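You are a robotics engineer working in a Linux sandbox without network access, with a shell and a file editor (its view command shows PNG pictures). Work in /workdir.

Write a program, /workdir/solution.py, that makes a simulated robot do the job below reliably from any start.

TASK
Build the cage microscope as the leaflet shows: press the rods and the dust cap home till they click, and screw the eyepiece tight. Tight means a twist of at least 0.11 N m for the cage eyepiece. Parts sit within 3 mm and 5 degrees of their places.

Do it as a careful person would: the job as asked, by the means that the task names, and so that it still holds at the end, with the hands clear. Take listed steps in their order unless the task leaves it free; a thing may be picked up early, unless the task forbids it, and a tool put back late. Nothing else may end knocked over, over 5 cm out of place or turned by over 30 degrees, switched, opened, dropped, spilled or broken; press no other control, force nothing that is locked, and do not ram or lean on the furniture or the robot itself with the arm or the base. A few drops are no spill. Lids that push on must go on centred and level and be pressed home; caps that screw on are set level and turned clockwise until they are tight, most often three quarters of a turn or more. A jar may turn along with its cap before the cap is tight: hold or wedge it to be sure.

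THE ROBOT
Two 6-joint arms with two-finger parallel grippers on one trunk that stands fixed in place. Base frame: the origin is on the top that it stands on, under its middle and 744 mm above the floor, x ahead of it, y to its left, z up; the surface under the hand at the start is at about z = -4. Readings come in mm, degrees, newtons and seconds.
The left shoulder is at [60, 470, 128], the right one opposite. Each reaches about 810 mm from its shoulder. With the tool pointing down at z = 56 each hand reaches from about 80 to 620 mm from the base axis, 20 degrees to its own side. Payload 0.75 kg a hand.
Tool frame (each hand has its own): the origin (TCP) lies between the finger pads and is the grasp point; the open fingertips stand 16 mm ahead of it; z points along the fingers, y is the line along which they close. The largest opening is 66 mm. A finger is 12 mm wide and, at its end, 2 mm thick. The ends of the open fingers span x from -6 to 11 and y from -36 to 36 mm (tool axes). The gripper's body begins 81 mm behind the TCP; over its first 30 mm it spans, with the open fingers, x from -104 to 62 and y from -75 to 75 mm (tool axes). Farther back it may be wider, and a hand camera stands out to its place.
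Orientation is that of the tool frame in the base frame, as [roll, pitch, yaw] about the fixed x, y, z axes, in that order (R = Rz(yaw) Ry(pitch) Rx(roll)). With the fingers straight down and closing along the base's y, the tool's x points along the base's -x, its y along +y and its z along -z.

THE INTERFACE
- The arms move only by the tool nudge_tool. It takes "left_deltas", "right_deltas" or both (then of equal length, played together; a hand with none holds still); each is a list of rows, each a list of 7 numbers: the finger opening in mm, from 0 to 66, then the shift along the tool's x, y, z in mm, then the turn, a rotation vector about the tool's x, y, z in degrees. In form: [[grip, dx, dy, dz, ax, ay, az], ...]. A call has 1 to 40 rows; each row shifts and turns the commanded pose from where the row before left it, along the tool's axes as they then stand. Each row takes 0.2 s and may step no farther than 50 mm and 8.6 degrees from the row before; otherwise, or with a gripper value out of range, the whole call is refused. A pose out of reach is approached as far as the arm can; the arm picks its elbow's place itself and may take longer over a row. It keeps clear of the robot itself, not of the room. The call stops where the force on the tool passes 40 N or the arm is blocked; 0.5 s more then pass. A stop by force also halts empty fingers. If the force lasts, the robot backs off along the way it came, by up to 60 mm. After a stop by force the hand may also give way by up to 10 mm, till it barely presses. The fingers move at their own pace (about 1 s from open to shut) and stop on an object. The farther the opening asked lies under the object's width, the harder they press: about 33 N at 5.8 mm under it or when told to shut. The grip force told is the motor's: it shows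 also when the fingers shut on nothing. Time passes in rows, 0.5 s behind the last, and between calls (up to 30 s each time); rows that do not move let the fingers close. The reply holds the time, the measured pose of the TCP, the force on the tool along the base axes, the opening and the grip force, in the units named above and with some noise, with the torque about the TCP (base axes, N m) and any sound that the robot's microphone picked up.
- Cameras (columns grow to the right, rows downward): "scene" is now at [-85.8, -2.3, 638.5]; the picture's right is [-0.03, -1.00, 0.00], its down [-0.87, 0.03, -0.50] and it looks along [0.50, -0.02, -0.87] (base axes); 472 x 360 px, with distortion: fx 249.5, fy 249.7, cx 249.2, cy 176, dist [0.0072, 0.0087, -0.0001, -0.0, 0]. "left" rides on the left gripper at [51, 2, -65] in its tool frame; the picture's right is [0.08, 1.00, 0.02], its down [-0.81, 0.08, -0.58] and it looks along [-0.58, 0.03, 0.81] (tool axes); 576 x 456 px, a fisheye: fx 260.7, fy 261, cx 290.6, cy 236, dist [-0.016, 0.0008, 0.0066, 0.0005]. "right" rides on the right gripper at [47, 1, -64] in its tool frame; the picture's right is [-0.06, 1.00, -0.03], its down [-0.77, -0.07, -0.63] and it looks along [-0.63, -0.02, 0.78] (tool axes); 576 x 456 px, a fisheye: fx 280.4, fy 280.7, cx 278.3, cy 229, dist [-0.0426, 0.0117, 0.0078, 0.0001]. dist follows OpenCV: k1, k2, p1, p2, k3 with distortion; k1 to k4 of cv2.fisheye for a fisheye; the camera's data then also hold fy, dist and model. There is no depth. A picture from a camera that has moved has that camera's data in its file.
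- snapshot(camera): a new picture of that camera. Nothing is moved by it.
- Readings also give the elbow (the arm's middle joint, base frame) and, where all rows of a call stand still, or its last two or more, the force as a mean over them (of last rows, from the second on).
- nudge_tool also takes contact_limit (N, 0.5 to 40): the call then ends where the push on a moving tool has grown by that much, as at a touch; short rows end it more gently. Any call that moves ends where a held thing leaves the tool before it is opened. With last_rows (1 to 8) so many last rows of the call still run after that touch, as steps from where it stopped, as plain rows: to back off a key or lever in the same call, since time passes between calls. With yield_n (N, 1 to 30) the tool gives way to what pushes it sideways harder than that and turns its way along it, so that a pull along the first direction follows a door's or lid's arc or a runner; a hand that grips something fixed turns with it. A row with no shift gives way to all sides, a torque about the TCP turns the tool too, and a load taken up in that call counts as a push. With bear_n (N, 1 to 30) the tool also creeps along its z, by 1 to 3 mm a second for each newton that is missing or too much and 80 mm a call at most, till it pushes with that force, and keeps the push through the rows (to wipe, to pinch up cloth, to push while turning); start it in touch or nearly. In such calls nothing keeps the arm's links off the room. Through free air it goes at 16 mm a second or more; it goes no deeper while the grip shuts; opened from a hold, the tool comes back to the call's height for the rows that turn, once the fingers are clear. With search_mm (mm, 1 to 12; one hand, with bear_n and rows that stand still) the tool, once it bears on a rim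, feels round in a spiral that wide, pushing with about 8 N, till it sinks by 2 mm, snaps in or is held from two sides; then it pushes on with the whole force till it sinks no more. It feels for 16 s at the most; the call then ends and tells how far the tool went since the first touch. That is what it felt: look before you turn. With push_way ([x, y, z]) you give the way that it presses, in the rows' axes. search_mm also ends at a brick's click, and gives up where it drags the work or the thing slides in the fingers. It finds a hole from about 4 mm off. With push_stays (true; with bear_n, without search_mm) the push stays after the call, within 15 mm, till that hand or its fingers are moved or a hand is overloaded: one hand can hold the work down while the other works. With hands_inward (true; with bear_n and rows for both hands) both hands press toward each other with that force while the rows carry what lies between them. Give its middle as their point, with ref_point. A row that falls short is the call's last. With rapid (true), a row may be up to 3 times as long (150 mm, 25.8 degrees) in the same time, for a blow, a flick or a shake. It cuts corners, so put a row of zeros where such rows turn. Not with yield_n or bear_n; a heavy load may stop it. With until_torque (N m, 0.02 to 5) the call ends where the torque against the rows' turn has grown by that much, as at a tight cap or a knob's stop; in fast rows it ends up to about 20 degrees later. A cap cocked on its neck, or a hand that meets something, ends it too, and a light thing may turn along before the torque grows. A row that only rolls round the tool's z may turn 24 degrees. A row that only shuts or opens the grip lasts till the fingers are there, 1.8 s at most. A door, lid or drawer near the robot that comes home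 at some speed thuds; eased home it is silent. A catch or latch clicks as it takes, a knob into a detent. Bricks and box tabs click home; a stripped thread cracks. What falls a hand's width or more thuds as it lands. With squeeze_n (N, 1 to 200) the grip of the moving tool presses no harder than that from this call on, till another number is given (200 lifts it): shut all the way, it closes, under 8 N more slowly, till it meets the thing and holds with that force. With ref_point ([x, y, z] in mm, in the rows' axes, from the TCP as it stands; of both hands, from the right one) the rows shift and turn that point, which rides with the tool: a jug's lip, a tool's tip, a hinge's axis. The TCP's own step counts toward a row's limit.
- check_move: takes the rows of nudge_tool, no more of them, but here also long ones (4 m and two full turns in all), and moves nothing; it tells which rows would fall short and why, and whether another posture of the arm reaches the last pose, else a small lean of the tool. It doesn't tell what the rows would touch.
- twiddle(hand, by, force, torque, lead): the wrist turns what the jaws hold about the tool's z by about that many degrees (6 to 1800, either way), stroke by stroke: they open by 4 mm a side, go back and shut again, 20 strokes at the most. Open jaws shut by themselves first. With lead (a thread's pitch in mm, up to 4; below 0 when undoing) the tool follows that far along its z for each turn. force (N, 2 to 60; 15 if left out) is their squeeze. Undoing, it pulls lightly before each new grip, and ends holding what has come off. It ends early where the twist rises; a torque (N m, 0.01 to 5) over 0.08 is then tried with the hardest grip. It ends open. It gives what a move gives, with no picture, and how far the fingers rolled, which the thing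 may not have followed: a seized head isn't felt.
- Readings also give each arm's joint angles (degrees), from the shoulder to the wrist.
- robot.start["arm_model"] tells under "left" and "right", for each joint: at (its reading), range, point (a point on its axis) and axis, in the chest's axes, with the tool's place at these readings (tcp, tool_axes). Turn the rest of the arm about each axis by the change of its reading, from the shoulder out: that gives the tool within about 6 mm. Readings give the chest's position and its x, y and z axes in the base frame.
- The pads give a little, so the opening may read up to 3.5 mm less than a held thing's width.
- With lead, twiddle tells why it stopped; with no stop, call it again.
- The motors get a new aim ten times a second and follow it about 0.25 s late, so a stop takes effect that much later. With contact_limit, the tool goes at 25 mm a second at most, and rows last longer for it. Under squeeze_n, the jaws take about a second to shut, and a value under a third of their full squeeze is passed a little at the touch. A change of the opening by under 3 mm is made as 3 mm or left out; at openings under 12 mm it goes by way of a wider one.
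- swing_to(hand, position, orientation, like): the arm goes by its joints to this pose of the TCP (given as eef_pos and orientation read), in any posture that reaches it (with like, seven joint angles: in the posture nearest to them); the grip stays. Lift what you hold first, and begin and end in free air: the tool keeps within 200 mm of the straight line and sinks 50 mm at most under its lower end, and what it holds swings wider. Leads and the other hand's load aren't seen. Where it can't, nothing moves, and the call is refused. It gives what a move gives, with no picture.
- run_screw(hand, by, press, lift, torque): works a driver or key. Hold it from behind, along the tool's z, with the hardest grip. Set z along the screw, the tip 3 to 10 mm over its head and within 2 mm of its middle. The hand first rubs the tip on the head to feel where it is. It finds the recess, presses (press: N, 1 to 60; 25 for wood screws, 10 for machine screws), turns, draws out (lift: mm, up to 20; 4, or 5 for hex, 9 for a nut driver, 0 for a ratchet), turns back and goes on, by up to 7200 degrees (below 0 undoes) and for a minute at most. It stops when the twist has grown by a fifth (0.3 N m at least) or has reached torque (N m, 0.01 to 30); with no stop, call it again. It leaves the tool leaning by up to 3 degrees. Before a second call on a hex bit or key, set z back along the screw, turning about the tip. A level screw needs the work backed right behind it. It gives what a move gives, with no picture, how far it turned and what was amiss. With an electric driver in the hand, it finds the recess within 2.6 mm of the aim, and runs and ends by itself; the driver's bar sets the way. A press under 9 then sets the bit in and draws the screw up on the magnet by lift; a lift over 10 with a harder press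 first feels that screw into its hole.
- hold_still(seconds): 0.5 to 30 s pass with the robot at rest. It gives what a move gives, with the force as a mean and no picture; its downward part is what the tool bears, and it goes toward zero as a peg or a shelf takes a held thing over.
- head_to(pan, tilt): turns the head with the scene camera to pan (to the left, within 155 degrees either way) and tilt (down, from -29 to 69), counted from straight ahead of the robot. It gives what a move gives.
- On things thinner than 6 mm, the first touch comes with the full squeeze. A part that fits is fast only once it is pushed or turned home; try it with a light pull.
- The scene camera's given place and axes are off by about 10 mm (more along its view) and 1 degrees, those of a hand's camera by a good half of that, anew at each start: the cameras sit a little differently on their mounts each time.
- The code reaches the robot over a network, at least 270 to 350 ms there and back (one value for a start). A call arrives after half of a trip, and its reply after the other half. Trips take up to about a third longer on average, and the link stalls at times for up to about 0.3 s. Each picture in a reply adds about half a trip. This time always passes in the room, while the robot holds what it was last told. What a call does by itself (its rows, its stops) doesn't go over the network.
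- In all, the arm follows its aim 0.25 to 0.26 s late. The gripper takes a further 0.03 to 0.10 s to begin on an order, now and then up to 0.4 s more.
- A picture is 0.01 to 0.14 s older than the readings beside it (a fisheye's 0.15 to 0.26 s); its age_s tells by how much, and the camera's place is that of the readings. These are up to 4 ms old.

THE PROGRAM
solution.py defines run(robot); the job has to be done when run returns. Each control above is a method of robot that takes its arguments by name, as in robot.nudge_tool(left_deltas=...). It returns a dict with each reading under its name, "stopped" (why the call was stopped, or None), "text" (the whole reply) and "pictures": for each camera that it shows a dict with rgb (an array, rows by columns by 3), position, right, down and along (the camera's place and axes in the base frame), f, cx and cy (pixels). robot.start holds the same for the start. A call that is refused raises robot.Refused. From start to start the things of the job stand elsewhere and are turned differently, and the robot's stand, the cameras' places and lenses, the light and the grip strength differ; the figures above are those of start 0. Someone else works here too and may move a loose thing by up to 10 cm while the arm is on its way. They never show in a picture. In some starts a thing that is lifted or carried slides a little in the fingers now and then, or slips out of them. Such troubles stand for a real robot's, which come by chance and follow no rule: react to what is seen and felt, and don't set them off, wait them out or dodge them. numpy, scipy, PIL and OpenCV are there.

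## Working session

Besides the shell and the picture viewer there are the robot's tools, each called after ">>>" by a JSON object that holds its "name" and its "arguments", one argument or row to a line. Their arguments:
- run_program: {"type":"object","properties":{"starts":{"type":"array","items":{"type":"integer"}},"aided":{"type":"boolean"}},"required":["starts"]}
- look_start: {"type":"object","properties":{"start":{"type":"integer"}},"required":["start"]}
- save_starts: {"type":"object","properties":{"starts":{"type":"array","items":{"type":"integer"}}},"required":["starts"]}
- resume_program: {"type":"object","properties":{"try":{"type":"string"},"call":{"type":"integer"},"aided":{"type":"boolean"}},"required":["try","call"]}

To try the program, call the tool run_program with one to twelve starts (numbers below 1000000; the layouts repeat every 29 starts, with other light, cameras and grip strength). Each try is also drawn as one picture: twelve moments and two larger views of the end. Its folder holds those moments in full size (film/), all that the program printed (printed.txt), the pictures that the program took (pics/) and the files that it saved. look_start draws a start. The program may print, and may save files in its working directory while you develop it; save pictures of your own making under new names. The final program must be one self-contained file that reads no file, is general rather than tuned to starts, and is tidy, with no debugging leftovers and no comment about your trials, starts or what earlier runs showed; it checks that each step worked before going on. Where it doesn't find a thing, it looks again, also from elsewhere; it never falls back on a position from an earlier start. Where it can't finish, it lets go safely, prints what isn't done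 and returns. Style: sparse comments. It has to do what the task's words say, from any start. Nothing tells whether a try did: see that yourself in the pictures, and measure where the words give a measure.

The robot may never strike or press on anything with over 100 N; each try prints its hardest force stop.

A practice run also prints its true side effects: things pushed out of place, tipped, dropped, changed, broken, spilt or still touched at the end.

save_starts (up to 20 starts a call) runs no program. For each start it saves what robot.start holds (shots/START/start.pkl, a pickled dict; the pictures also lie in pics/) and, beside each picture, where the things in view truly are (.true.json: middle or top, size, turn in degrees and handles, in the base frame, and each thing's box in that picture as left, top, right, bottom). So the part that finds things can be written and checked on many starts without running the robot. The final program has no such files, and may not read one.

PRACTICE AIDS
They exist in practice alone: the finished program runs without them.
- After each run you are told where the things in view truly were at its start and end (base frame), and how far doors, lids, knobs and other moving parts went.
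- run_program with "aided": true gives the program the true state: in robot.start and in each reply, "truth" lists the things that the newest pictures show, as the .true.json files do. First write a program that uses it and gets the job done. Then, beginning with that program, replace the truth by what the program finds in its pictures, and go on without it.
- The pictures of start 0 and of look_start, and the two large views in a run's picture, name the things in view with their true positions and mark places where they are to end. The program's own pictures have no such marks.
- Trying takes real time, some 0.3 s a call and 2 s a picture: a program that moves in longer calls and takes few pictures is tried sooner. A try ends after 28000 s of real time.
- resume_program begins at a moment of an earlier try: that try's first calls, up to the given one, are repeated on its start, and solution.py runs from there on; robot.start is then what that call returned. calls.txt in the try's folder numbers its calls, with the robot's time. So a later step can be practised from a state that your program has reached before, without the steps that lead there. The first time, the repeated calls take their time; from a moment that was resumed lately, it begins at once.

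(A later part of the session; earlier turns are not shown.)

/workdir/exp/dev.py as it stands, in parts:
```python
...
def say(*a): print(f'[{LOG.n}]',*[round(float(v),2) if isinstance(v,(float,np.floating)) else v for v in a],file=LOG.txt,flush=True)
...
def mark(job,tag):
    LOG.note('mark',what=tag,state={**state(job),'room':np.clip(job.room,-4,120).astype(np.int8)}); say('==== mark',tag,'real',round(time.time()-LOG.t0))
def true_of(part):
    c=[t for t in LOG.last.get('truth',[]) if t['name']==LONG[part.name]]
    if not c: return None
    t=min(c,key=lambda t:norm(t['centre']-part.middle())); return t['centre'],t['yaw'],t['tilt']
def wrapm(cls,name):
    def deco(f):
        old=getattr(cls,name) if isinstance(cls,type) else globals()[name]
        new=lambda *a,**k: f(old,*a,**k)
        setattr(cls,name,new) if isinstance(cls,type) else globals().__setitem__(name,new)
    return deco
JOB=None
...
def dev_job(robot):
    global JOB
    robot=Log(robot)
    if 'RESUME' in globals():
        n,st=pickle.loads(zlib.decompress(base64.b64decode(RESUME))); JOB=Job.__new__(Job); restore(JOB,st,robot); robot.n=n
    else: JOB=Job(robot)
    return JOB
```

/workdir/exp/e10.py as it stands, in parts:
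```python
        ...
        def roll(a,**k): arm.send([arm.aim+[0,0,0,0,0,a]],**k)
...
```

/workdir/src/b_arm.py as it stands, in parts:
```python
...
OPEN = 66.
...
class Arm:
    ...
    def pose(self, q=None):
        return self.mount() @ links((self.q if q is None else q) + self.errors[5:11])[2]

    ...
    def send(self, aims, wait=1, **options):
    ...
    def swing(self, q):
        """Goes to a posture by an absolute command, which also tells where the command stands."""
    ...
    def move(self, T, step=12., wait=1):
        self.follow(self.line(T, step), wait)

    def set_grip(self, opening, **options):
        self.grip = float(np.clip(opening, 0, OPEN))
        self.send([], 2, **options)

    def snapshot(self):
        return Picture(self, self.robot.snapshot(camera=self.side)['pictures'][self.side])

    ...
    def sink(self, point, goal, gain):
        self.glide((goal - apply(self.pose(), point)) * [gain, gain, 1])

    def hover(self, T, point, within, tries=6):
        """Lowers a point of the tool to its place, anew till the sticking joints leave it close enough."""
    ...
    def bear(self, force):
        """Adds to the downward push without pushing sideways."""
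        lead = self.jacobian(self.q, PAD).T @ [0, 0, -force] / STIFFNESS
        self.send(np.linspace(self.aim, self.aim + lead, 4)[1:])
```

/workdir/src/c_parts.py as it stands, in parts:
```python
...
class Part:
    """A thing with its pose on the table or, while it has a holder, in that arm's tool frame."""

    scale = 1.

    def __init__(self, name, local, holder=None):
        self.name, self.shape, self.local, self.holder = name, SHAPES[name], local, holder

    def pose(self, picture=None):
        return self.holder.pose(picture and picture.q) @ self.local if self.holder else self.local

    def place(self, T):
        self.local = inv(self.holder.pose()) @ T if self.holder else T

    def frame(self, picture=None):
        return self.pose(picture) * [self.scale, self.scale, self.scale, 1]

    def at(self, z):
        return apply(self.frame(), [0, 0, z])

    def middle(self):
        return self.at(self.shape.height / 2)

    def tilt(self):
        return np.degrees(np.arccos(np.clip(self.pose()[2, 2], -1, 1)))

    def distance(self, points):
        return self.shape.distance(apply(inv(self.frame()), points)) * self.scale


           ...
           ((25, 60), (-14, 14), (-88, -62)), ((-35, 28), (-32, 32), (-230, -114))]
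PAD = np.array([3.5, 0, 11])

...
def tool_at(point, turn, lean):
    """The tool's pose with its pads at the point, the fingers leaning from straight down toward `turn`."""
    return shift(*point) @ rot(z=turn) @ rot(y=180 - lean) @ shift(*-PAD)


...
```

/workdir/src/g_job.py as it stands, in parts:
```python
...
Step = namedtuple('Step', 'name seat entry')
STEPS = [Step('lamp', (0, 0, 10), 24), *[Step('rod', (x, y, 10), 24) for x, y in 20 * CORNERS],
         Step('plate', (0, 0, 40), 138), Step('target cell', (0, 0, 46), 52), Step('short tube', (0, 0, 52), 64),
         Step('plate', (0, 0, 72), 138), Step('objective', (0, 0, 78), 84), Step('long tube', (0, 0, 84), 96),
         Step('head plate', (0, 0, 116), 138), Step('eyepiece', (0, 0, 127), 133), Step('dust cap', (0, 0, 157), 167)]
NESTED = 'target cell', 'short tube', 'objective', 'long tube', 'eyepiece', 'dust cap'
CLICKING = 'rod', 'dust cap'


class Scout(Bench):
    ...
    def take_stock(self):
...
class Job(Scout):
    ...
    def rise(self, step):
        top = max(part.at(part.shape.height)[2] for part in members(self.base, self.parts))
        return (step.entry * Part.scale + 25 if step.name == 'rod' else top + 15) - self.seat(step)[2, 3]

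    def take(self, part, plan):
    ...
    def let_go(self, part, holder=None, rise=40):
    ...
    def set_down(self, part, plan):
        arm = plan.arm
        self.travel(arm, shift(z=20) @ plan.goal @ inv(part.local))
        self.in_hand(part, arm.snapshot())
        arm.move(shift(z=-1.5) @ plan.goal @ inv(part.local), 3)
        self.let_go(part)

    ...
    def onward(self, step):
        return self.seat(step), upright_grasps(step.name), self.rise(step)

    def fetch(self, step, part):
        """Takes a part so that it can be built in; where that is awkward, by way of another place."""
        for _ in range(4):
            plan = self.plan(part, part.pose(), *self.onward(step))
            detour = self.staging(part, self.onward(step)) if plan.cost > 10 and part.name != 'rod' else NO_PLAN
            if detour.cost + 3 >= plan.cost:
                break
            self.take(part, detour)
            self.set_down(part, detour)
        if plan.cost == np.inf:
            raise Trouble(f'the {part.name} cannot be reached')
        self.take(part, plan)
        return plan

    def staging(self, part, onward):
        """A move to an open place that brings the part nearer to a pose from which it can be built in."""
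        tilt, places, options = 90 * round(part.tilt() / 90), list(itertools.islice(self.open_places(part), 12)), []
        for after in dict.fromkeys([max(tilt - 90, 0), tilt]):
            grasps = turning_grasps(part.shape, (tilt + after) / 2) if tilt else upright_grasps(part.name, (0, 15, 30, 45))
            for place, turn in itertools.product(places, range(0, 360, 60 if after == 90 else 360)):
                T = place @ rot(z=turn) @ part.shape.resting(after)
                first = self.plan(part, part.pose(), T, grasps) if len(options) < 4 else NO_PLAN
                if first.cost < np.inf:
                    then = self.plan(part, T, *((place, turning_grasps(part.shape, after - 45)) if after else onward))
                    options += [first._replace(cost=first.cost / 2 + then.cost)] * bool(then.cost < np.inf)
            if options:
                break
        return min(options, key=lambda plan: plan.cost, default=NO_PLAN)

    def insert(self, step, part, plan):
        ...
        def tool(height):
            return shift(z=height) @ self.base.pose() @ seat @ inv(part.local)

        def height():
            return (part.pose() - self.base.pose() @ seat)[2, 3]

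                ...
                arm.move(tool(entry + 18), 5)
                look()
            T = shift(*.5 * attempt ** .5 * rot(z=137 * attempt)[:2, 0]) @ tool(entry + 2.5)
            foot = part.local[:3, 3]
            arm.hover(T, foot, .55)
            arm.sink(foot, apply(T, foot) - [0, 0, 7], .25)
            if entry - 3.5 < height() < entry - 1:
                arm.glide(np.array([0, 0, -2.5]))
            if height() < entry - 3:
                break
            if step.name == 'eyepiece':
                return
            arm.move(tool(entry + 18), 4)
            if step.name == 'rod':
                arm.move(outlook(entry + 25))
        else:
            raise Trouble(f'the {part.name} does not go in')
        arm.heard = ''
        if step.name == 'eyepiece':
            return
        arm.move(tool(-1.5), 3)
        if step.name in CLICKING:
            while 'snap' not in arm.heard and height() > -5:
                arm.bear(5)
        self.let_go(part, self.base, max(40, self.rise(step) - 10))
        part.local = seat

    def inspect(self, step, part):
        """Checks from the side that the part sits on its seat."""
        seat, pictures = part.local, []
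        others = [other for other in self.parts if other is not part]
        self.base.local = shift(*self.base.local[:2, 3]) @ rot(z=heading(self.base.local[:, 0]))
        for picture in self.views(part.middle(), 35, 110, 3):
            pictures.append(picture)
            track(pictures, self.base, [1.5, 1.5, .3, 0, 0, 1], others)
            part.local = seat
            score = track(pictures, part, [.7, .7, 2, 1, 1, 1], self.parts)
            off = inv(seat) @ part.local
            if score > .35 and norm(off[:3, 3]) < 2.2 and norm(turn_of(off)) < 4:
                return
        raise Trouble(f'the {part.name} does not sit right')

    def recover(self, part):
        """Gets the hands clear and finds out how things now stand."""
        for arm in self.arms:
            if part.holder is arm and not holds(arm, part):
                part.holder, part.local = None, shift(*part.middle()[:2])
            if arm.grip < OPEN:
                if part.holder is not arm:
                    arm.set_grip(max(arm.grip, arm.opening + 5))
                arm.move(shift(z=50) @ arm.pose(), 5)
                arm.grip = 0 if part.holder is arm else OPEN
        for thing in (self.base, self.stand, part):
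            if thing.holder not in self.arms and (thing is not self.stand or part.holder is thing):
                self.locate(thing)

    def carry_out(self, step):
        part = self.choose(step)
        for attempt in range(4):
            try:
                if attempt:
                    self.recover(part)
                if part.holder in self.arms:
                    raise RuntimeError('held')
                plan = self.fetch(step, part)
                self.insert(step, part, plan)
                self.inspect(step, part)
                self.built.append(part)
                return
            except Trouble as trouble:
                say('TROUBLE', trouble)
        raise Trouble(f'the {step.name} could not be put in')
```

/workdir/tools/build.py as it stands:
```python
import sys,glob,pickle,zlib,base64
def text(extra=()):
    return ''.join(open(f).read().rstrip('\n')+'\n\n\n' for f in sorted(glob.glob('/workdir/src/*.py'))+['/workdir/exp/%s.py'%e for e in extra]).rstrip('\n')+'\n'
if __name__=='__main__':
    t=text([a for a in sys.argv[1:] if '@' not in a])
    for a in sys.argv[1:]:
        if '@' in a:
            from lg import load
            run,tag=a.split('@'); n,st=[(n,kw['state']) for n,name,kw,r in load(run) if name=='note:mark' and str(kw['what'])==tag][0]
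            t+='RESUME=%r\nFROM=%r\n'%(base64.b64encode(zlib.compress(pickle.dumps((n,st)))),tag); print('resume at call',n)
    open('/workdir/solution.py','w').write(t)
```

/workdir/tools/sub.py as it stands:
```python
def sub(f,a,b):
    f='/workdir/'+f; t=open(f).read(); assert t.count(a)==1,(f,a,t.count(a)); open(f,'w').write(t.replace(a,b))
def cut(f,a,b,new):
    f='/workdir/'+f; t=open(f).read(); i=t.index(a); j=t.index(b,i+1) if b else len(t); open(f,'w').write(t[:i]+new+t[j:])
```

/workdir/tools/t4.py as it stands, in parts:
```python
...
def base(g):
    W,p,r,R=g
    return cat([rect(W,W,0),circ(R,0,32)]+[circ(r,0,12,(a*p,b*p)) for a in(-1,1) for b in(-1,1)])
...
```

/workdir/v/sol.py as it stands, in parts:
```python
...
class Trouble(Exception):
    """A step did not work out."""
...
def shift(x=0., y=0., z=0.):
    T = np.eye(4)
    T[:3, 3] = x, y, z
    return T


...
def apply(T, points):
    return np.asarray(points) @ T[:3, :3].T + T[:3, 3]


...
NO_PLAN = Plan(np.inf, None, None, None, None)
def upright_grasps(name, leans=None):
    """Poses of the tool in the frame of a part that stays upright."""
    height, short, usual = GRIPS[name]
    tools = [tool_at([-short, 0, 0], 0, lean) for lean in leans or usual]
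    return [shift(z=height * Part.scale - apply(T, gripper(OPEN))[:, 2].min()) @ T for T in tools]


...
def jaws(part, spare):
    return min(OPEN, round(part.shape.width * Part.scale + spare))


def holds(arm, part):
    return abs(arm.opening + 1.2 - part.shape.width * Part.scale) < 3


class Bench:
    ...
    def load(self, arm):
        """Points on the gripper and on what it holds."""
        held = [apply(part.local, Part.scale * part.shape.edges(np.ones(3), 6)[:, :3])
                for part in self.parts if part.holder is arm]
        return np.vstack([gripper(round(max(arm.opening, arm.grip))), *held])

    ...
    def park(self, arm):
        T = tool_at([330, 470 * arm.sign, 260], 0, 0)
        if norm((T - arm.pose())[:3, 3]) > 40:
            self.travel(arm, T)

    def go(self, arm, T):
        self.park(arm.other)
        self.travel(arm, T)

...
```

View /workdir/start0/pics/000_scene.png

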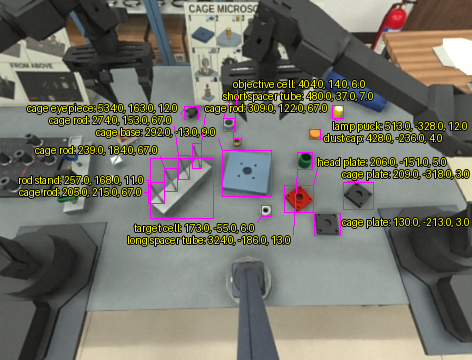

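```bash
cd /workdir; for s in 0 3 4 5; do grep -E "^\[[0-9]+\]   move|done" runs/020_start$s/*dev.txt runs/020_start$s/*/dev.txt 2>/dev/null -h | grep -B1 done | grep move | cut -c1-75; echo; done; cat runs/021_start3/dev.txt runs/021_start3/*/dev.txt 2>/dev/null | head -20 | cut -c1-220
python3 - <<'E'
import json,glob,collections
c=collections.Counter()
for f in glob.glob('/workdir/shots/*/pics/*scene*.true.json'):
    d=json.load(open(f))
    th=d if isinstance(d,list) else d.get('things') or d
    for t in th: c[t['name'],round(t.get('tilt',-1)/10)*10]+=1
print(sorted(c.items()))
E
```

```text
[106]   move lamp [-0.12 -0.64 10.31] ([292.0, -13.0, 23.0], -176.0, 1) [1.
[144]   move rod [19.16 19.71 12.09] ([276.0, 11.0, 74.0], -168.0, 0) [ 1.4
[188]   move rod [-20.1   20.01  11.98] ([267.0, -29.0, 74.0], 163.0, 0) [ 
[284]   move rod [-21.02 -20.37  11.6 ] ([308.0, -38.0, 74.0], 173.0, 1) [ 
[329]   move rod [ 19.66 -20.35  11.41] ([317.0, 2.0, 74.0], -28.0, 1) [ 4.
[382]   move plate [-0.17  0.15 40.62] ([292.0, -13.0, 44.0], -102.0, 1) [0
[432]   move target cell [ 0.21  0.31 46.55] ([292.0, -13.0, 54.0], 104.0, 
[491]   move short tube [-0.37  0.29 53.27] ([291.0, -14.0, 61.0], -161.0, 
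[631]   move plate [-0.11  0.47 72.38] ([292.0, -12.0, 77.0], -102.0, 0) [ 
[695]   move objective [ 0.16 -0.05 78.07] ([293.0, -13.0, 87.0], 132.0, 0)
[742]   move long tube [ 0.56  0.65 84.19] ([291.0, -13.0, 100.0], 140.0, 0
[779]   move head plate [  0.14   0.23 116.85] ([292.0, -13.0, 126.0], 168.

[94]   move lamp [ 0.26 -0.19 11.53] ([269.0, -130.0, 23.0], -20.0, 1) [1.1
[141]   move rod [19.53 19.68 10.69] ([248.0, -108.0, 75.0], -136.0, 1) [ 0
[188]   move rod [-19.06  19.4   11.82] ([249.0, -151.0, 75.0], -31.0, 1) [
[221]   move rod [-18.98 -20.43  11.91] ([290.0, -151.0, 75.0], -30.0, 0) [
[262]   move rod [ 20.17 -20.15  11.49] ([290.0, -110.0, 75.0], 135.0, 0) [
[315]   move plate [ 0.17 -0.26 39.88] ([270.0, -130.0, 45.0], -91.0, 0) [-
[359]   move target cell [-0.03 -0.13 46.01] ([270.0, -130.0, 54.0], -26.0,
[404]   move short tube [ 0.87  0.9  52.02] ([268.0, -129.0, 61.0], -141.0,
[438]   move plate [-0.26 -0.49 72.12] ([270.0, -130.0, 78.0], -1.0, 0) [0.
[480]   move objective [ 0.54 -0.01 77.99] ([269.0, -129.0, 87.0], 57.0, 0)
[536]   move long tube [ 0.24 -0.06 83.85] ([270.0, -130.0, 101.0], -138.0,
[572]   move head plate [ -0.28  -0.01 116.62] ([269.0, -130.0, 126.0], 0.0

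[95]   move lamp [-0.32 -0.83 10.81] ([207.0, -41.0, 18.0], 84.0, 0) [ 1.5 
[237]   move rod [20.85 19.5   9.  ] ([206.0, -11.0, 69.0], -53.0, 2) [-0.6
[413]   move rod [-18.87  19.04   9.44] ([179.0, -43.0, 69.0], -58.0, 1) [ 
[560]   move rod [-21.61 -23.77  11.84] ([210.0, -70.0, 69.0], -1.0, 1) [ 2
[600]   move rod [ 20.48 -20.13  12.14] ([236.0, -37.0, 69.0], 42.0, 1) [ 3
[643]   move plate [ 0.45 -0.08 40.56] ([207.0, -39.0, 39.0], -40.0, 0) [-1
[695]   move target cell [-0.54  0.92 46.29] ([206.0, -40.0, 49.0], -37.0, 
[749]   move short tube [-0.52 -0.47 52.44] ([207.0, -40.0, 56.0], -142.0, 
[807]   move plate [ 3.12  0.44 79.33] ([207.0, -40.0, 72.0], -130.0, 1) [-
[1120]   move objective [ 1.25  0.19 77.81] ([207.0, -39.0, 81.0], -9.0, 0)
[1161]   move long tube [-0.13 -0.04 84.69] ([207.0, -40.0, 95.0], 144.0, 0
[1199]   move head plate [  0.23   0.36 116.31] ([207.0, -40.0, 120.0], 139

[97]   move lamp [-0.36  0.1  11.23] ([432.0, -151.0, 20.0], -51.0, 1) [ 1.
[131]   move rod [21.33 21.23 12.02] ([450.0, -129.0, 68.0], 66.0, 0) [-2.8
[172]   move rod [-18.81  20.87  11.21] ([412.0, -134.0, 66.0], 109.0, 0) [
[203]   move rod [-17.75 -17.26  11.49] ([416.0, -172.0, 67.0], -173.0, 0) 
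[247]   move rod [ 22.63 -18.06  11.86] ([455.0, -167.0, 67.0], -69.0, 1) [
[287]   move plate [ 0.37  0.75 40.49] ([433.0, -150.0, 40.0], -83.0, 0) [-
[324]   move target cell [ 0.42  0.52 46.31] ([433.0, -151.0, 49.0], 32.0, 
[366]   move short tube [ 0.51  0.1  52.11] ([433.0, -151.0, 55.0], -115.0,
[399]   move plate [-0.33  0.61 73.31] ([432.0, -151.0, 71.0], -83.0, 0) [1
[441]   move objective [-0.88 -0.18 77.69] ([431.0, -150.0, 79.0], 155.0, 1
[484]   move long tube [ 0.31 -0.78 85.14] ([433.0, -152.0, 92.0], -37.0, 0
[516]   move head plate [ -0.01   0.53 116.35] ([433.0, -151.0, 115.0], -83

[649] fit eyepiece held 0.79 [-0.51  0.53 -1.5 ] [-0.03 -0.26  0.01]
[649] fit eyepiece held 0.8 [-0.51  0.55 -1.52] [-0.02 -0.28  0.01]
[649] fit base  0.79 [-0.42  0.7   0.14] [0.14 0.09 0.11]
[654] hover [-0.07 -0.09 -0.1 ] [-0.04 -0.14  0.07] 5
[655]   sink eyepiece [ -0.1    0.21 130.68] ([269.0, -130.0, 153.0], 109.0, 0) [0.3 2.2 7.9]
[656]   glide eyepiece [  0.37  -0.14 130.41] ([269.0, -130.0, 153.0], 109.0, 0) [ 1.9  1.3 12. ]
[656] [([269.0, -130.0, 9.0], 89.0, 0, [-3.0, 22.0]), ([269.0, -130.0, 153.0], 109.0, 0, [132.0, 174.0])]
[657] ('eyepiece', array([  0.51,  -0.16, 130.36]), ([269.0, -130.0, 153.0], 109.0, 0)) [ 1.7  2.  12.1]
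[658] ('eyepiece', array([  0.32,  -0.01, 130.4 ]), ([269.0, -130.0, 153.0], 109.0, 0)) [ 0.1 -0.4 12.8]
[658] ==== mark in real 24
[659]    ! twiddle {'fingers rolled': 236.0, 'strokes': 5}
[659] time_s: 1360.9
left_eef_pos: [328.5, 468.8, 268.9]
left_orientation: [179.5, -1.2, 177.9]
left_contact_force: [0.6, 0.7, -1.1]
left_mean force: [0.92, 0.19, -0.57]
left_wrist_torque: [-0.04, -0.04, 0.02]
left_opening: 65.5
left_gripper_force: 0.1
left_joint angles: [0.7, -15.9, 0.0, 99.1, -0.6, 98.1, -1.6]
[(('cage base', 0), 40), (('cage eyepiece', 90), 40), (('cage parts tray', 0), 3), (('cage plate', 0), 80), (('cage rod', 0), 160), (('dust cap', 0), 40), (('expander lens', 0), 1), (('head plate', 0), 40), (('lamp puck', 0), 40), (('long spacer tube', 0), 40), (('objective cell', 0), 40), (('phase plate', 0), 3), (('phase plate holder', 0), 1), (('rod stand', 0), 31), (('short spacer tube', 0), 40), (('steering mirror', 0), 1), (('target cell', 0), 40)]
```

```bash
cd /workdir/tools; cat > /tmp/ed.py <<'E'
from sub import *
g='src/g_job.py'
sub(g,"Step('eyepiece', (0, 0, 127), 133), Step('dust cap', (0, 0, 157), 167)]","Step('eyepiece', (0, 0, 130.5), 133), Step('dust cap', (0, 0, 157), 167)]")
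sub(g,"CLICKING = 'rod', 'dust cap'\n","CLICKING = 'rod', 'dust cap'\nTHREAD, TIGHT = 3.5, .15\n")
cut(g,"    def fetch(self","    def staging(",'''    def fetch(self, step, part):
        """Takes a part so that it can be built in; where that is awkward, by way of another place."""
        for _ in range(4):
            plan = self.plan(part, part.pose(), *self.onward(step))
            detour = self.staging(part, self.onward(step)) if plan.cost > 10 and part.name != 'rod' else NO_PLAN
            if detour.cost + 3 >= plan.cost:
                break
            self.take(part, detour)
            self.set_down(part, detour)
        if plan.cost == np.inf:
            raise Trouble(f'the {part.name} cannot be reached')
        self.take(part, plan)
        return plan

''')
sub(g,"""            if height() < entry - 3:
                break
            if step.name == 'eyepiece':
                return
""","""            if height() < max(entry - 3, 1.6 + .05 * attempt):
                break
""")
cut(g,"        arm.heard = ''\n","    def inspect(",'''        arm.heard = ''
        arm.move(tool(-1.5), 3)
        for _ in range(8):
            if step.name in CLICKING and 'snap' not in arm.heard and height() > -2:
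                arm.bear(5)
        part.fast = 'snap' in arm.heard
        self.let_go(part, self.base, max(40, self.rise(step) - 10))
        part.local = seat

    def press(self, part):
        """Pushes on a part's top with the shut fingers till it clicks."""
        pushes = [tool_at([0, 0, part.shape.height * Part.scale], 0, lean) @ shift(z=PAD[2] - TIP) for lean in (0, 12)]
        plan = self.plan(part, part.pose(), part.pose(), pushes)
        if plan.cost == np.inf:
            raise Trouble(f'the {part.name} cannot be reached')
        arm, T = plan.arm, plan.start @ plan.grasp
        self.go(arm, shift(z=40) @ T)
        arm.set_grip(0)
        arm.hover(shift(z=4) @ T, PAD, .8)
        arm.heard = ''
        arm.sink(PAD, apply(T, PAD) - [0, 0, 3], .25)
        for _ in range(12):
            if 'snap' not in arm.heard and arm.force[2] < 32 and (arm.pose() - T)[2, 3] > -5:
                arm.bear(5)
        part.fast = 'snap' in arm.heard
        arm.move(shift(z=30) @ T, 5)
        arm.grip = OPEN

    def screw(self, part):
        """Turns the eyepiece clockwise, stroke by stroke, till its twist ends two strokes in a row."""
        plan = self.plan(part, part.pose(), part.pose(), upright_grasps(part.name))
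        if plan.cost == np.inf:
            raise Trouble(f'the {part.name} cannot be reached')
        arm, stops = plan.arm, 0
        self.go(arm, shift(z=40) @ plan.start @ plan.grasp)
        arm.grip = jaws(part, 8)
        arm.hover(plan.start @ plan.grasp, PAD, .7)
        arm.swing(arm.q)
        for _ in range(10):
            arm.roll(-140 - arm.q[5])
            arm.set_grip(0)
            if not holds(arm, part):
                raise Trouble(f'the fingers missed the {part.name}')
            stops = stops + 1 if arm.roll(280, until_torque=TIGHT) else 0
            arm.set_grip(jaws(part, 8))
            if stops == 2:
                break
            if stops:
                arm.swing(arm.q)
        arm.move(shift(z=40) @ arm.pose(), 5)
        arm.grip, part.fast = OPEN, stops == 2
        part.local = shift(z=-THREAD * Part.scale) @ part.local

''')
sub(g,"""                self.inspect(step, part)
                self.built""","""                self.inspect(step, part)
                if step.name == 'eyepiece':
                    self.screw(part)
                    self.inspect(step, part)
                if step.name in CLICKING and not part.fast:
                    self.press(part)
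                self.built""")
b='src/b_arm.py'
sub(b,"""    def snapshot(self):""",'''    def roll(self, angle, **options):
        """Turns the wrist, and tells whether the twist stopped it."""
        try:
            self.send([self.aim + [0, 0, 0, 0, 0, angle]], 0, **options)
        except Trouble as trouble:
            if 'torque' not in str(trouble):
                raise
        return bool(self.reply['stopped'])

    def snapshot(self):''')
c='src/c_parts.py'
sub(c,"PAD = np.array([3.5, 0, 11])","PAD, TIP = np.array([3.5, 0, 11]), 15.")
sub(c,"    scale = 1.\n","    scale, fast = 1., False\n")
E
PYTHONPATH=. python3 /tmp/ed.py
cd /workdir; cat > exp/e8.py <<'E'
def tr(name='cage eyepiece'):
    return [(t['centre'],t['yaw'],t['foot_top_z']) for t in LOG.last.get('truth',[]) if t['name'] in(name,'cage base')]
@wrapm(Arm,'roll')
def _(old,arm,a,**k):
    try: return old(arm,a,**k)
    finally: say('roll',round(a),arm.q[5],(inv(JOB.base.pose())@arm.pose())[:3,3],arm.reply[arm.side+'_wrist_torque'],arm.force,tr())
def run(robot):
    job=dev_job(robot)
    try:
        if 'FROM' not in globals(): job.take_stock()
        for i,step in list(enumerate(STEPS))[int(globals().get('FROM',0)):]:
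            mark(job,i); job.carry_out(step); part=job.built[-1]; say('done',part.local[:3,3]/Part.scale,part.fast,true_of(part),true_of(job.base))
        mark(job,14)
        for arm in job.arms: job.park(arm)
    except Exception: say(traceback.format_exc())
E
python3 tools/build.py dev e8 /workdir/runs/020_start3@12
```

```text
resume at call 579
```

>>> {"name": "resume_program", "arguments": {
  "try": "020_start3",
  "call": 579,
  "aided": true
}}

```text
start 3: the program ran to its end; ended at 1500 s after 174 calls; force stops 0; side effects: none; picture: runs/023_start3/film.png
truly, at the start (base frame, mm): cage base middle [269.0, -130.0, 9.0], turned 89.0 degrees; lamp puck middle [173.0, -29.0, 12.0], turned -124.0 degrees; cage plate middle [374.0, -23.0, 3.0], turned -94.0 degrees; target cell middle [437.0, 172.0, 6.0], turned -100.0 degrees; short spacer tube middle [357.0, -232.0, 7.0], turned 175.0 degrees; cage plate middle [194.0, -258.0, 3.0], turned -100.0 degrees; objective cell middle [127.0, -183.0, 6.0], turned -92.0 degrees; long spacer tube middle [462.0, -119.0, 13.0], turned 57.0 degrees; head plate middle [224.0, -349.0, 6.0], turned 12.0 degrees; cage rod middle [266.0, 128.0, 67.0], turned -107.0 degrees; cage rod middle [306.0, 105.0, 68.0], turned -122.0 degrees; cage rod middle [347.0, 79.0, 68.0], turned -96.0 degrees; cage rod middle [385.0, 55.0, 68.0], turned -122.0 degrees; cage eyepiece middle [402.0, -140.0, 12.0], turned -163.0 degrees; dust cap middle [180.0, 106.0, 4.0], turned -174.0 degrees; rod stand middle [326.0, 90.0, 11.0], turned -122.0 degrees
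truly, at the end (base frame, mm): cage base middle [269.0, -130.0, 9.0], turned 89.0 degrees; lamp puck middle [269.0, -131.0, 23.0], turned -20.0 degrees; cage plate middle [269.0, -130.0, 78.0], turned -1.0 degrees; short spacer tube middle [268.0, -129.0, 61.0], turned -142.0 degrees; cage plate middle [269.0, -130.0, 45.0], turned -91.0 degrees; long spacer tube middle [270.0, -130.0, 101.0], turned -139.0 degrees; head plate middle [269.0, -130.0, 126.0], turned 0.0 degrees; cage rod middle [290.0, -151.0, 74.0], turned -30.0 degrees; cage rod middle [249.0, -109.0, 74.0], turned -134.0 degrees; cage rod middle [248.0, -151.0, 74.0], turned -31.0 degrees; cage eyepiece middle [269.0, -130.0, 150.0], turned 113.0 degrees; dust cap middle [269.0, -130.0, 167.0], turned -174.0 degrees; steering mirror middle [283.0, 398.0, 43.0], turned -92.0 degrees; expander lens middle [340.0, 396.0, 43.0], turned -92.0 degrees; cube platform middle [400.0, 393.0, 31.0], turned -92.0 degrees; phase plate holder middle [221.0, 400.0, 30.0], turned -92.0 degrees
```

```bash
cd /workdir; ls runs/023_start3; cat runs/023_start3/dev.txt | cut -c1-230
```

```text
calls.txt
dev.txt
film
film.png
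log.pkl
pics
printed.txt
solution.py
[579] ==== mark 12 real 0
[579] take eyepiece right cost 6.05 lean 96 [  42.   35.   77.    2.   75. -156.] [81. 31. 85. -7. 65. 84.] to [130.   0.  16.]
[583] fit eyepiece  0.7 [ 0.52  0.47 -0.01] [-0.   -0.    0.07]
[583] fit eyepiece  0.7 [0.54 0.47 0.02] [-0.    0.    0.05]
[588] hover [0.14 0.01 0.08] [ 0.02 -0.15 -0.01] 5
[589] fit eyepiece  0.73 [-0.17 -0.33  0.42] [-0.    0.   -0.19]
[589] fit eyepiece  0.73 [-0.19 -0.35  0.4 ] [ 0.   -0.   -0.23]
[591] opening 29.9 width 31.06
[596] fit eyepiece held 0.74 [ 0.28  0.02 -0.11] [-0.   -0.31  0.1 ]
[596] fit eyepiece held 0.74 [ 0.28  0.02 -0.13] [-0.   -0.35  0.1 ]
[600] take eyepiece left cost 2.41 lean 45 [-63.  47.  70. -39.  90. -52.] [-57.  44.  74. -42.  84. 123.] to [200.   0.   0.]
[608] fit eyepiece  0.56 [ 0.64  2.3  -0.16] [ 0.   -0.   -0.21]
[608] fit eyepiece  0.55 [ 0.59  2.3  -0.21] [ 0.   -0.   -0.07]
[618] hover [-0.86  0.62  0.21] [ 0.43  0.16 -0.01] 10
[619] fit eyepiece  0.55 [0.21 0.19 0.65] [ 0.   -0.   -0.19]
[619] fit eyepiece  0.52 [0.42 0.26 1.09] [ 0.   -0.    0.92]
[621] opening 29.5 width 31.06
[626] fit eyepiece held 0.67 [-0.55 -0.07 -0.75] [ 0.93 -1.16 -0.01]
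[626] fit eyepiece held 0.67 [-0.59 -0.08 -0.77] [ 1.04 -1.28 -0.01]
[630] take eyepiece right cost 1.37 lean 0 [73. 33. 80. -0. 69. 43.] [ 57.   9.  91.  -1.  82. 102.] to [ 277. -129.  135.]
[638] fit eyepiece  0.77 [-0.17  0.45  0.17] [ 0.  -0.  -0.1]
[638] fit eyepiece  0.77 [-0.17  0.44  0.18] [-0.   0.  -0.1]
[643] hover [ 0.15 -1.01 -0.38] [-0.2   0.1  -0.01] 5
[644] fit eyepiece  0.73 [-0.15 -0.3  -0.08] [0.   0.   0.02]
[644] fit eyepiece  0.73 [-0.16 -0.31 -0.07] [ 0.    0.   -0.04]
[646] opening 29.9 width 31.06
[651] fit eyepiece held 0.66 [ 0.09 -0.08 -0.02] [-0.15 -0.03  0.01]
[651] fit eyepiece held 0.66 [ 0.07 -0.08 -0.01] [-0.17 -0.01  0.01]
[651] fit base  0.81 [-0.41  0.14  0.09] [-0.04  0.09  0.21]
[656] hover [ 0.01  0.53 -0.88] [-0.19 -0.17 -0.02] 5
[657]   sink eyepiece [  0.1    0.32 130.7 ] ([269.0, -130.0, 153.0], -71.0, 0) [1.7 1.1 8.4]
[658]   glide eyepiece [  0.4    0.08 130.54] ([269.0, -130.0, 153.0], -71.0, 0) [ 1.5  1.5 11.8]
[659]   move eyepiece [  0.63   0.05 130.55] ([269.0, -130.0, 153.0], -71.0, 0) [0.5 2.2 9.4]
[667] fit base  0.68 [0.26 0.25 0.13] [ 0.    0.   -0.14]
[667] fit eyepiece  0.72 [-0.93 -0.12  0.69] [ 0.04  0.29 -0.  ]
[675] hover [ 0.19 -0.17  0.12] [ 0.06 -0.04  0.02] 5
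[677] roll -17 -139.52 [ -0.69   0.13 165.91] [-0.07, -0.03, -0.11] [-0.6  1.7 -0.2] [([269.0, -130.0, 9.0], 89.0, [-3.0, 22.0]), ([269.0, -130.0, 153.0], -71.0, [132.0, 174.0])]
[679] roll 280 139.51 [ -0.49  -0.08 165.93] [-0.06, 0.07, 0.1] [2.2 2.9 0.5] [([269.0, -130.0, 9.0], 89.0, [-3.0, 22.0]), ([269.0, -130.0, 153.0], 9.0, [132.0, 174.0])]
[681] roll -280 -138.74 [ -1.7    0.32 166.06] [-0.03, 0.05, -0.05] [-1.5 -2.6 -0.5] [([269.0, -130.0, 9.0], 89.0, [-3.0, 22.0]), ([269.0, -130.0, 152.0], 10.0, [132.0, 173.0])]
[683] roll 280 139.91 [ -0.7   -0.69 166.33] [0.04, -0.01, 0.11] [1.3 0.7 0. ] [([269.0, -130.0, 9.0], 89.0, [-3.0, 22.0]), ([270.0, -130.0, 153.0], 92.0, [132.0, 174.0])]
[685] roll -280 -138.93 [ -1.3   -0.29 166.29] [-0.04, 0.03, -0.09] [-0.2 -1.5 -0.8] [([269.0, -130.0, 9.0], 89.0, [-3.0, 22.0]), ([270.0, -130.0, 152.0], 91.0, [131.0, 172.0])]
[687] roll 280 139.86 [ -0.69  -0.28 166.23] [0.0, -0.02, 0.11] [0.3 1.1 0.6] [([269.0, -130.0, 9.0], 89.0, [-3.0, 22.0]), ([269.0, -130.0, 152.0], 173.0, [131.0, 173.0])]
[689] roll -280 -138.9 [ -1.5   -0.29 166.28] [-0.04, -0.06, -0.06] [-0.3 -0.9 -0.2] [([269.0, -130.0, 9.0], 89.0, [-3.0, 22.0]), ([270.0, -130.0, 151.0], 173.0, [130.0, 172.0])]
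[691] roll 280 139.57 [ -0.6   -0.4  166.54] [-0.1, 0.08, 0.1] [ 1.8  1.  -0.3] [([269.0, -130.0, 9.0], 89.0, [-3.0, 22.0]), ([270.0, -130.0, 151.0], -105.0, [130.0, 172.0])]
[693] roll -281 -139.56 [ -0.1   -0.59 166.55] [-0.07, 0.03, -0.06] [1.3 2.8 0.5] [([269.0, -130.0, 9.0], 89.0, [-3.0, 22.0]), ([270.0, -130.0, 150.0], -105.0, [129.0, 171.0])]
[695]    ! nudge_tool {'stopped': 'stopped in row 14 (right hand): the torque grew by the amount asked; the commanded pose is now the measured one', 'stopped in row 14 (right hand)': 'the torque grew by the amount asked; the comma
[695] roll 280 5.17 [ -0.5    0.22 166.42] [0.02, -0.06, -0.19] [-0.9  0.4 -0.3] [([269.0, -130.0, 9.0], 89.0, [-3.0, 22.0]), ([269.0, -131.0, 150.0], 110.0, [129.0, 171.0])]
[698] roll -145 -139.44 [ -0.79  -1.08 166.54] [-0.08, 0.01, -0.05] [ 1.4  1.9 -0.7] [([269.0, -130.0, 9.0], 89.0, [-3.0, 22.0]), ([269.0, -130.0, 150.0], 110.0, [129.0, 170.0])]
[700]    ! nudge_tool {'stopped': 'stopped in row 3 (right hand): the torque grew by the amount asked; the commanded pose is now the measured one', 'stopped in row 3 (right hand)': 'the torque grew by the amount asked; the command
[700] roll 280 -130.9 [  0.01  -0.77 166.66] [-0.01, 0.0, -0.28] [-0.8  0.1  1.4] [([269.0, -130.0, 9.0], 89.0, [-3.0, 22.0]), ([269.0, -130.0, 150.0], 114.0, [129.0, 171.0])]
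[702]   move [ 1.1  0.1 -3.5]
[706] fit base  0.66 [-0.09 -0.03 -0.3 ] [0.   0.   0.34]
[706] fit eyepiece  0.8 [ 0.81  0.02 -0.38] [-0.45 -0.2   0.  ]
[706] done [ -0.27   0.05 127.3 ] True ([269.0, -130.0, 150.0], 114.0, 0) ([269.0, -130.0, 9.0], 89.0, 0)
[706] ==== mark 13 real 254
[706] take dust cap right cost 3.92 lean 15 [78. 44. 63. -2. 60.  3.] [ 55.   0. 101.   5.  68. -22.] to [ 276. -129.  162.]
[710] fit dust cap  0.89 [0.17 0.13 0.01] [0. 0. 0.]
[710] fit dust cap  0.89 [0.17 0.14 0.01] [0. 0. 0.]
[715] hover [0.05 0.19 0.38] [-0.06 -0.18  0.  ] 5
[716] fit dust cap  0.86 [-0.18 -0.19  0.03] [ 0.  0. -0.]
[716] fit dust cap  0.86 [-0.18 -0.2   0.04] [ 0.  0. -0.]
[718] opening 30.6 width 32.1
[723] fit dust cap held 0.79 [-0.3  -0.77  0.12] [-0.26  0.27 -0.  ]
[723] fit dust cap held 0.79 [-0.3  -0.78  0.13] [-0.3   0.25 -0.  ]
[723] fit base  0.73 [-0.28  0.13  0.41] [-0.03  0.06 -0.07]
[738] hover [0.08 0.04 1.  ] [ 0.21 -0.05  0.11] 15
[739]   sink dust cap [  0.16  -0.46 161.65] ([270.0, -129.0, 171.0], -174.0, 1) [0.  2.  2.1]
[740]   move dust cap [  0.76  -0.62 158.78] ([270.0, -129.0, 168.0], -174.0, 0) [0.7 0.7 9.6]
[741]   bear dust cap [  0.72  -0.67 158.71] ([270.0, -129.0, 168.0], -174.0, 0) [ 0.2 -1.2  9.3]
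[742]   bear dust cap [  0.74  -0.81 158.63] ([270.0, -129.0, 168.0], -174.0, 0) [ 1.3  0.3 13.4]
[743]    ! nudge_tool {'heard': 'snap'}
[743]   bear dust cap [  0.46  -0.54 157.76] ([270.0, -129.0, 167.0], -174.0, 0) [-0.4 -0.4 14.1]
[750] fit base  0.67 [-0.1  -0.05 -0.  ] [ 0.    0.   -0.43]
[750] fit dust cap  0.82 [ 0.09 -0.35  0.73] [-0.19  0.1  -0.  ]
[750] done [ -0.6   -0.04 157.7 ] True ([269.0, -130.0, 167.0], -174.0, 0) ([269.0, -130.0, 9.0], 89.0, 0)
[750] ==== mark 14 real 318
```

View /workdir/runs/023_start3/film.png

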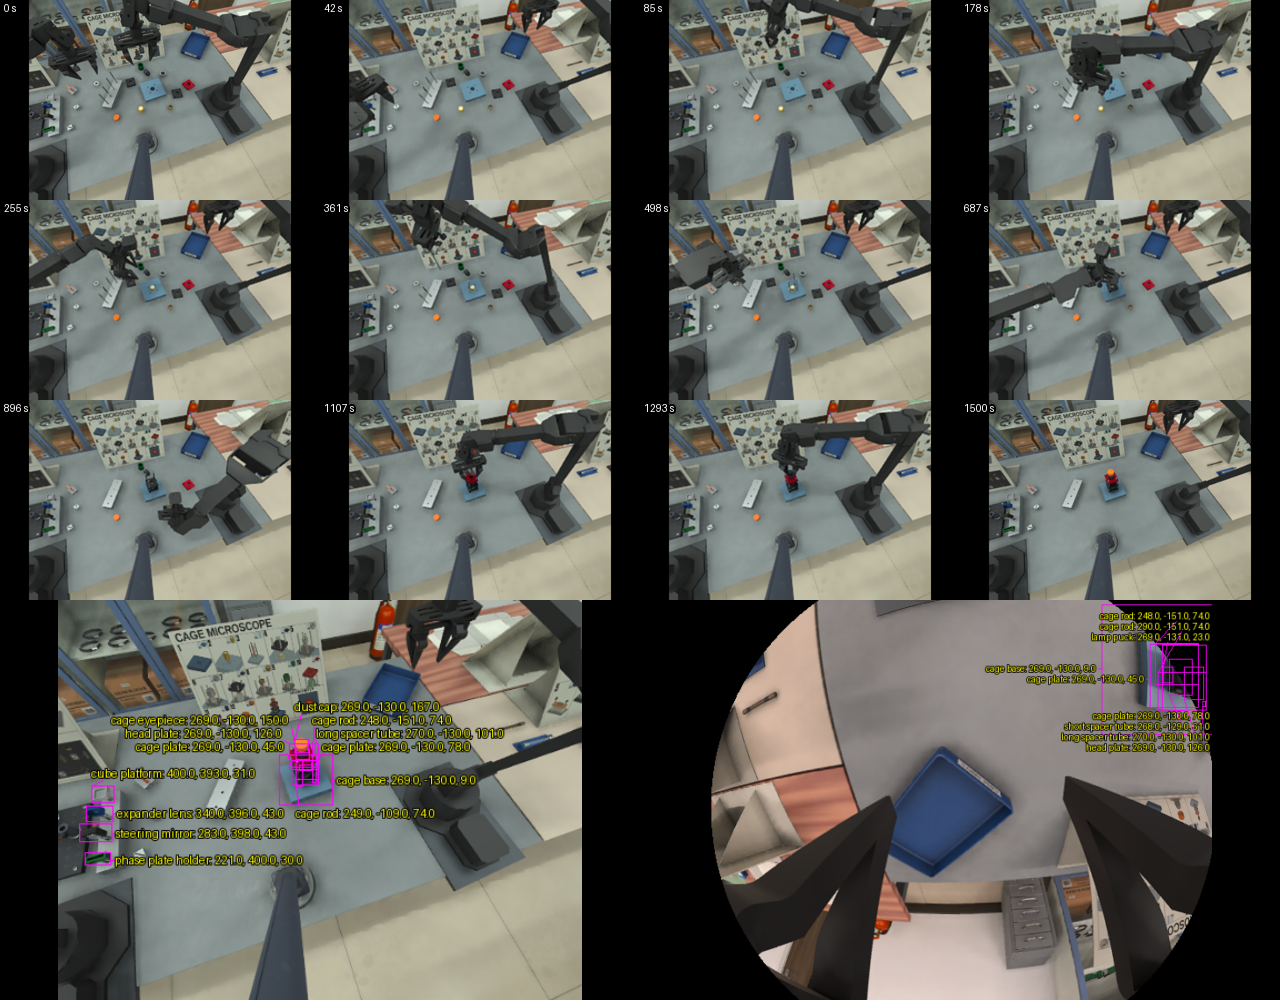

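```bash
cd /workdir; sed -n '1,3p;690,696p' runs/023_start3/calls.txt | cut -c1-150; cat > exp/e10.py <<'E'
def tr(name='cage eyepiece'):
    return [(t['centre'],t['yaw']) for t in LOG.last.get('truth',[]) if t['name'] in(name,'cage base')]
def run(robot):
    job=dev_job(robot); robot=job.robot
    try:
        def roll(a,n=1,grip=0):
            r=robot.nudge_tool(right_deltas=[[grip,0,0,0,0,0,a]]*n+[[grip,0,0,0,0,0,0]]*3)
            say(a*n,r['right_joint angles'][-1],r['right_wrist_torque'],r['right_mean force'],r['right_opening'],tr()); return r
        r=roll(10,12); say(r['text']); say([t for t in r['truth'] if 'eyep' in t['name']])
        for i in range(22): roll(2)
        for i in range(14): roll(-2)
    except Exception: say(traceback.format_exc())
E
python3 tools/build.py dev e10 /workdir/runs/020_start3@12
```

```text
1 1.9 s swing_to
2 4.2 s swing_to
3 5.5 s nudge_tool
690 1373.5 s nudge_tool
691 1380.0 s nudge_tool
692 1381.5 s nudge_tool
693 1387.1 s nudge_tool
694 1388.5 s nudge_tool
695 1394.0 s nudge_tool
696 1395.5 s nudge_tool
resume at call 579
```

>>> {"name": "resume_program", "arguments": {
  "try": "023_start3",
  "call": 694,
  "aided": true
}}

```text
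start 3: the program ran to its end; ended at 1452 s after 37 calls; force stops 0; side effects: wj eyepiece is still touched; picture: runs/024_start3/film.png
truly, at the start (base frame, mm): cage base middle [269.0, -130.0, 9.0], turned 89.0 degrees; lamp puck middle [173.0, -29.0, 12.0], turned -124.0 degrees; cage plate middle [374.0, -23.0, 3.0], turned -94.0 degrees; target cell middle [437.0, 172.0, 6.0], turned -100.0 degrees; short spacer tube middle [357.0, -232.0, 7.0], turned 175.0 degrees; cage plate middle [194.0, -258.0, 3.0], turned -100.0 degrees; objective cell middle [127.0, -183.0, 6.0], turned -92.0 degrees; long spacer tube middle [462.0, -119.0, 13.0], turned 57.0 degrees; head plate middle [224.0, -349.0, 6.0], turned 12.0 degrees; cage rod middle [266.0, 128.0, 67.0], turned -107.0 degrees; cage rod middle [306.0, 105.0, 68.0], turned -122.0 degrees; cage rod middle [347.0, 79.0, 68.0], turned -96.0 degrees; cage rod middle [385.0, 55.0, 68.0], turned -122.0 degrees; cage eyepiece middle [402.0, -140.0, 12.0], turned -163.0 degrees; dust cap middle [180.0, 106.0, 4.0], turned -174.0 degrees; rod stand middle [326.0, 90.0, 11.0], turned -122.0 degrees
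truly, at the end (base frame, mm): cage base middle [269.0, -130.0, 9.0], turned 89.0 degrees; cage plate middle [270.0, -130.0, 78.0], turned -1.0 degrees; cage plate middle [270.0, -130.0, 45.0], turned -91.0 degrees; long spacer tube middle [270.0, -130.0, 101.0], turned -138.0 degrees; head plate middle [269.0, -130.0, 126.0], turned 1.0 degrees; cage rod middle [290.0, -151.0, 74.0], turned -30.0 degrees; cage rod middle [249.0, -109.0, 74.0], turned -134.0 degrees; cage rod middle [248.0, -151.0, 74.0], turned -31.0 degrees; cage eyepiece middle [269.0, -130.0, 150.0], turned 134.0 degrees; dust cap middle [180.0, 106.0, 4.0], turned -174.0 degrees; steering mirror middle [283.0, 398.0, 43.0], turned -92.0 degrees; expander lens middle [340.0, 396.0, 43.0], turned -92.0 degrees; cube platform middle [400.0, 393.0, 31.0], turned -92.0 degrees; phase plate holder middle [221.0, 400.0, 30.0], turned -92.0 degrees; post stand middle [311.0, 397.0, 10.0], turned -92.0 degrees; rod stand middle [326.0, 90.0, 11.0], turned -122.0 degrees
```

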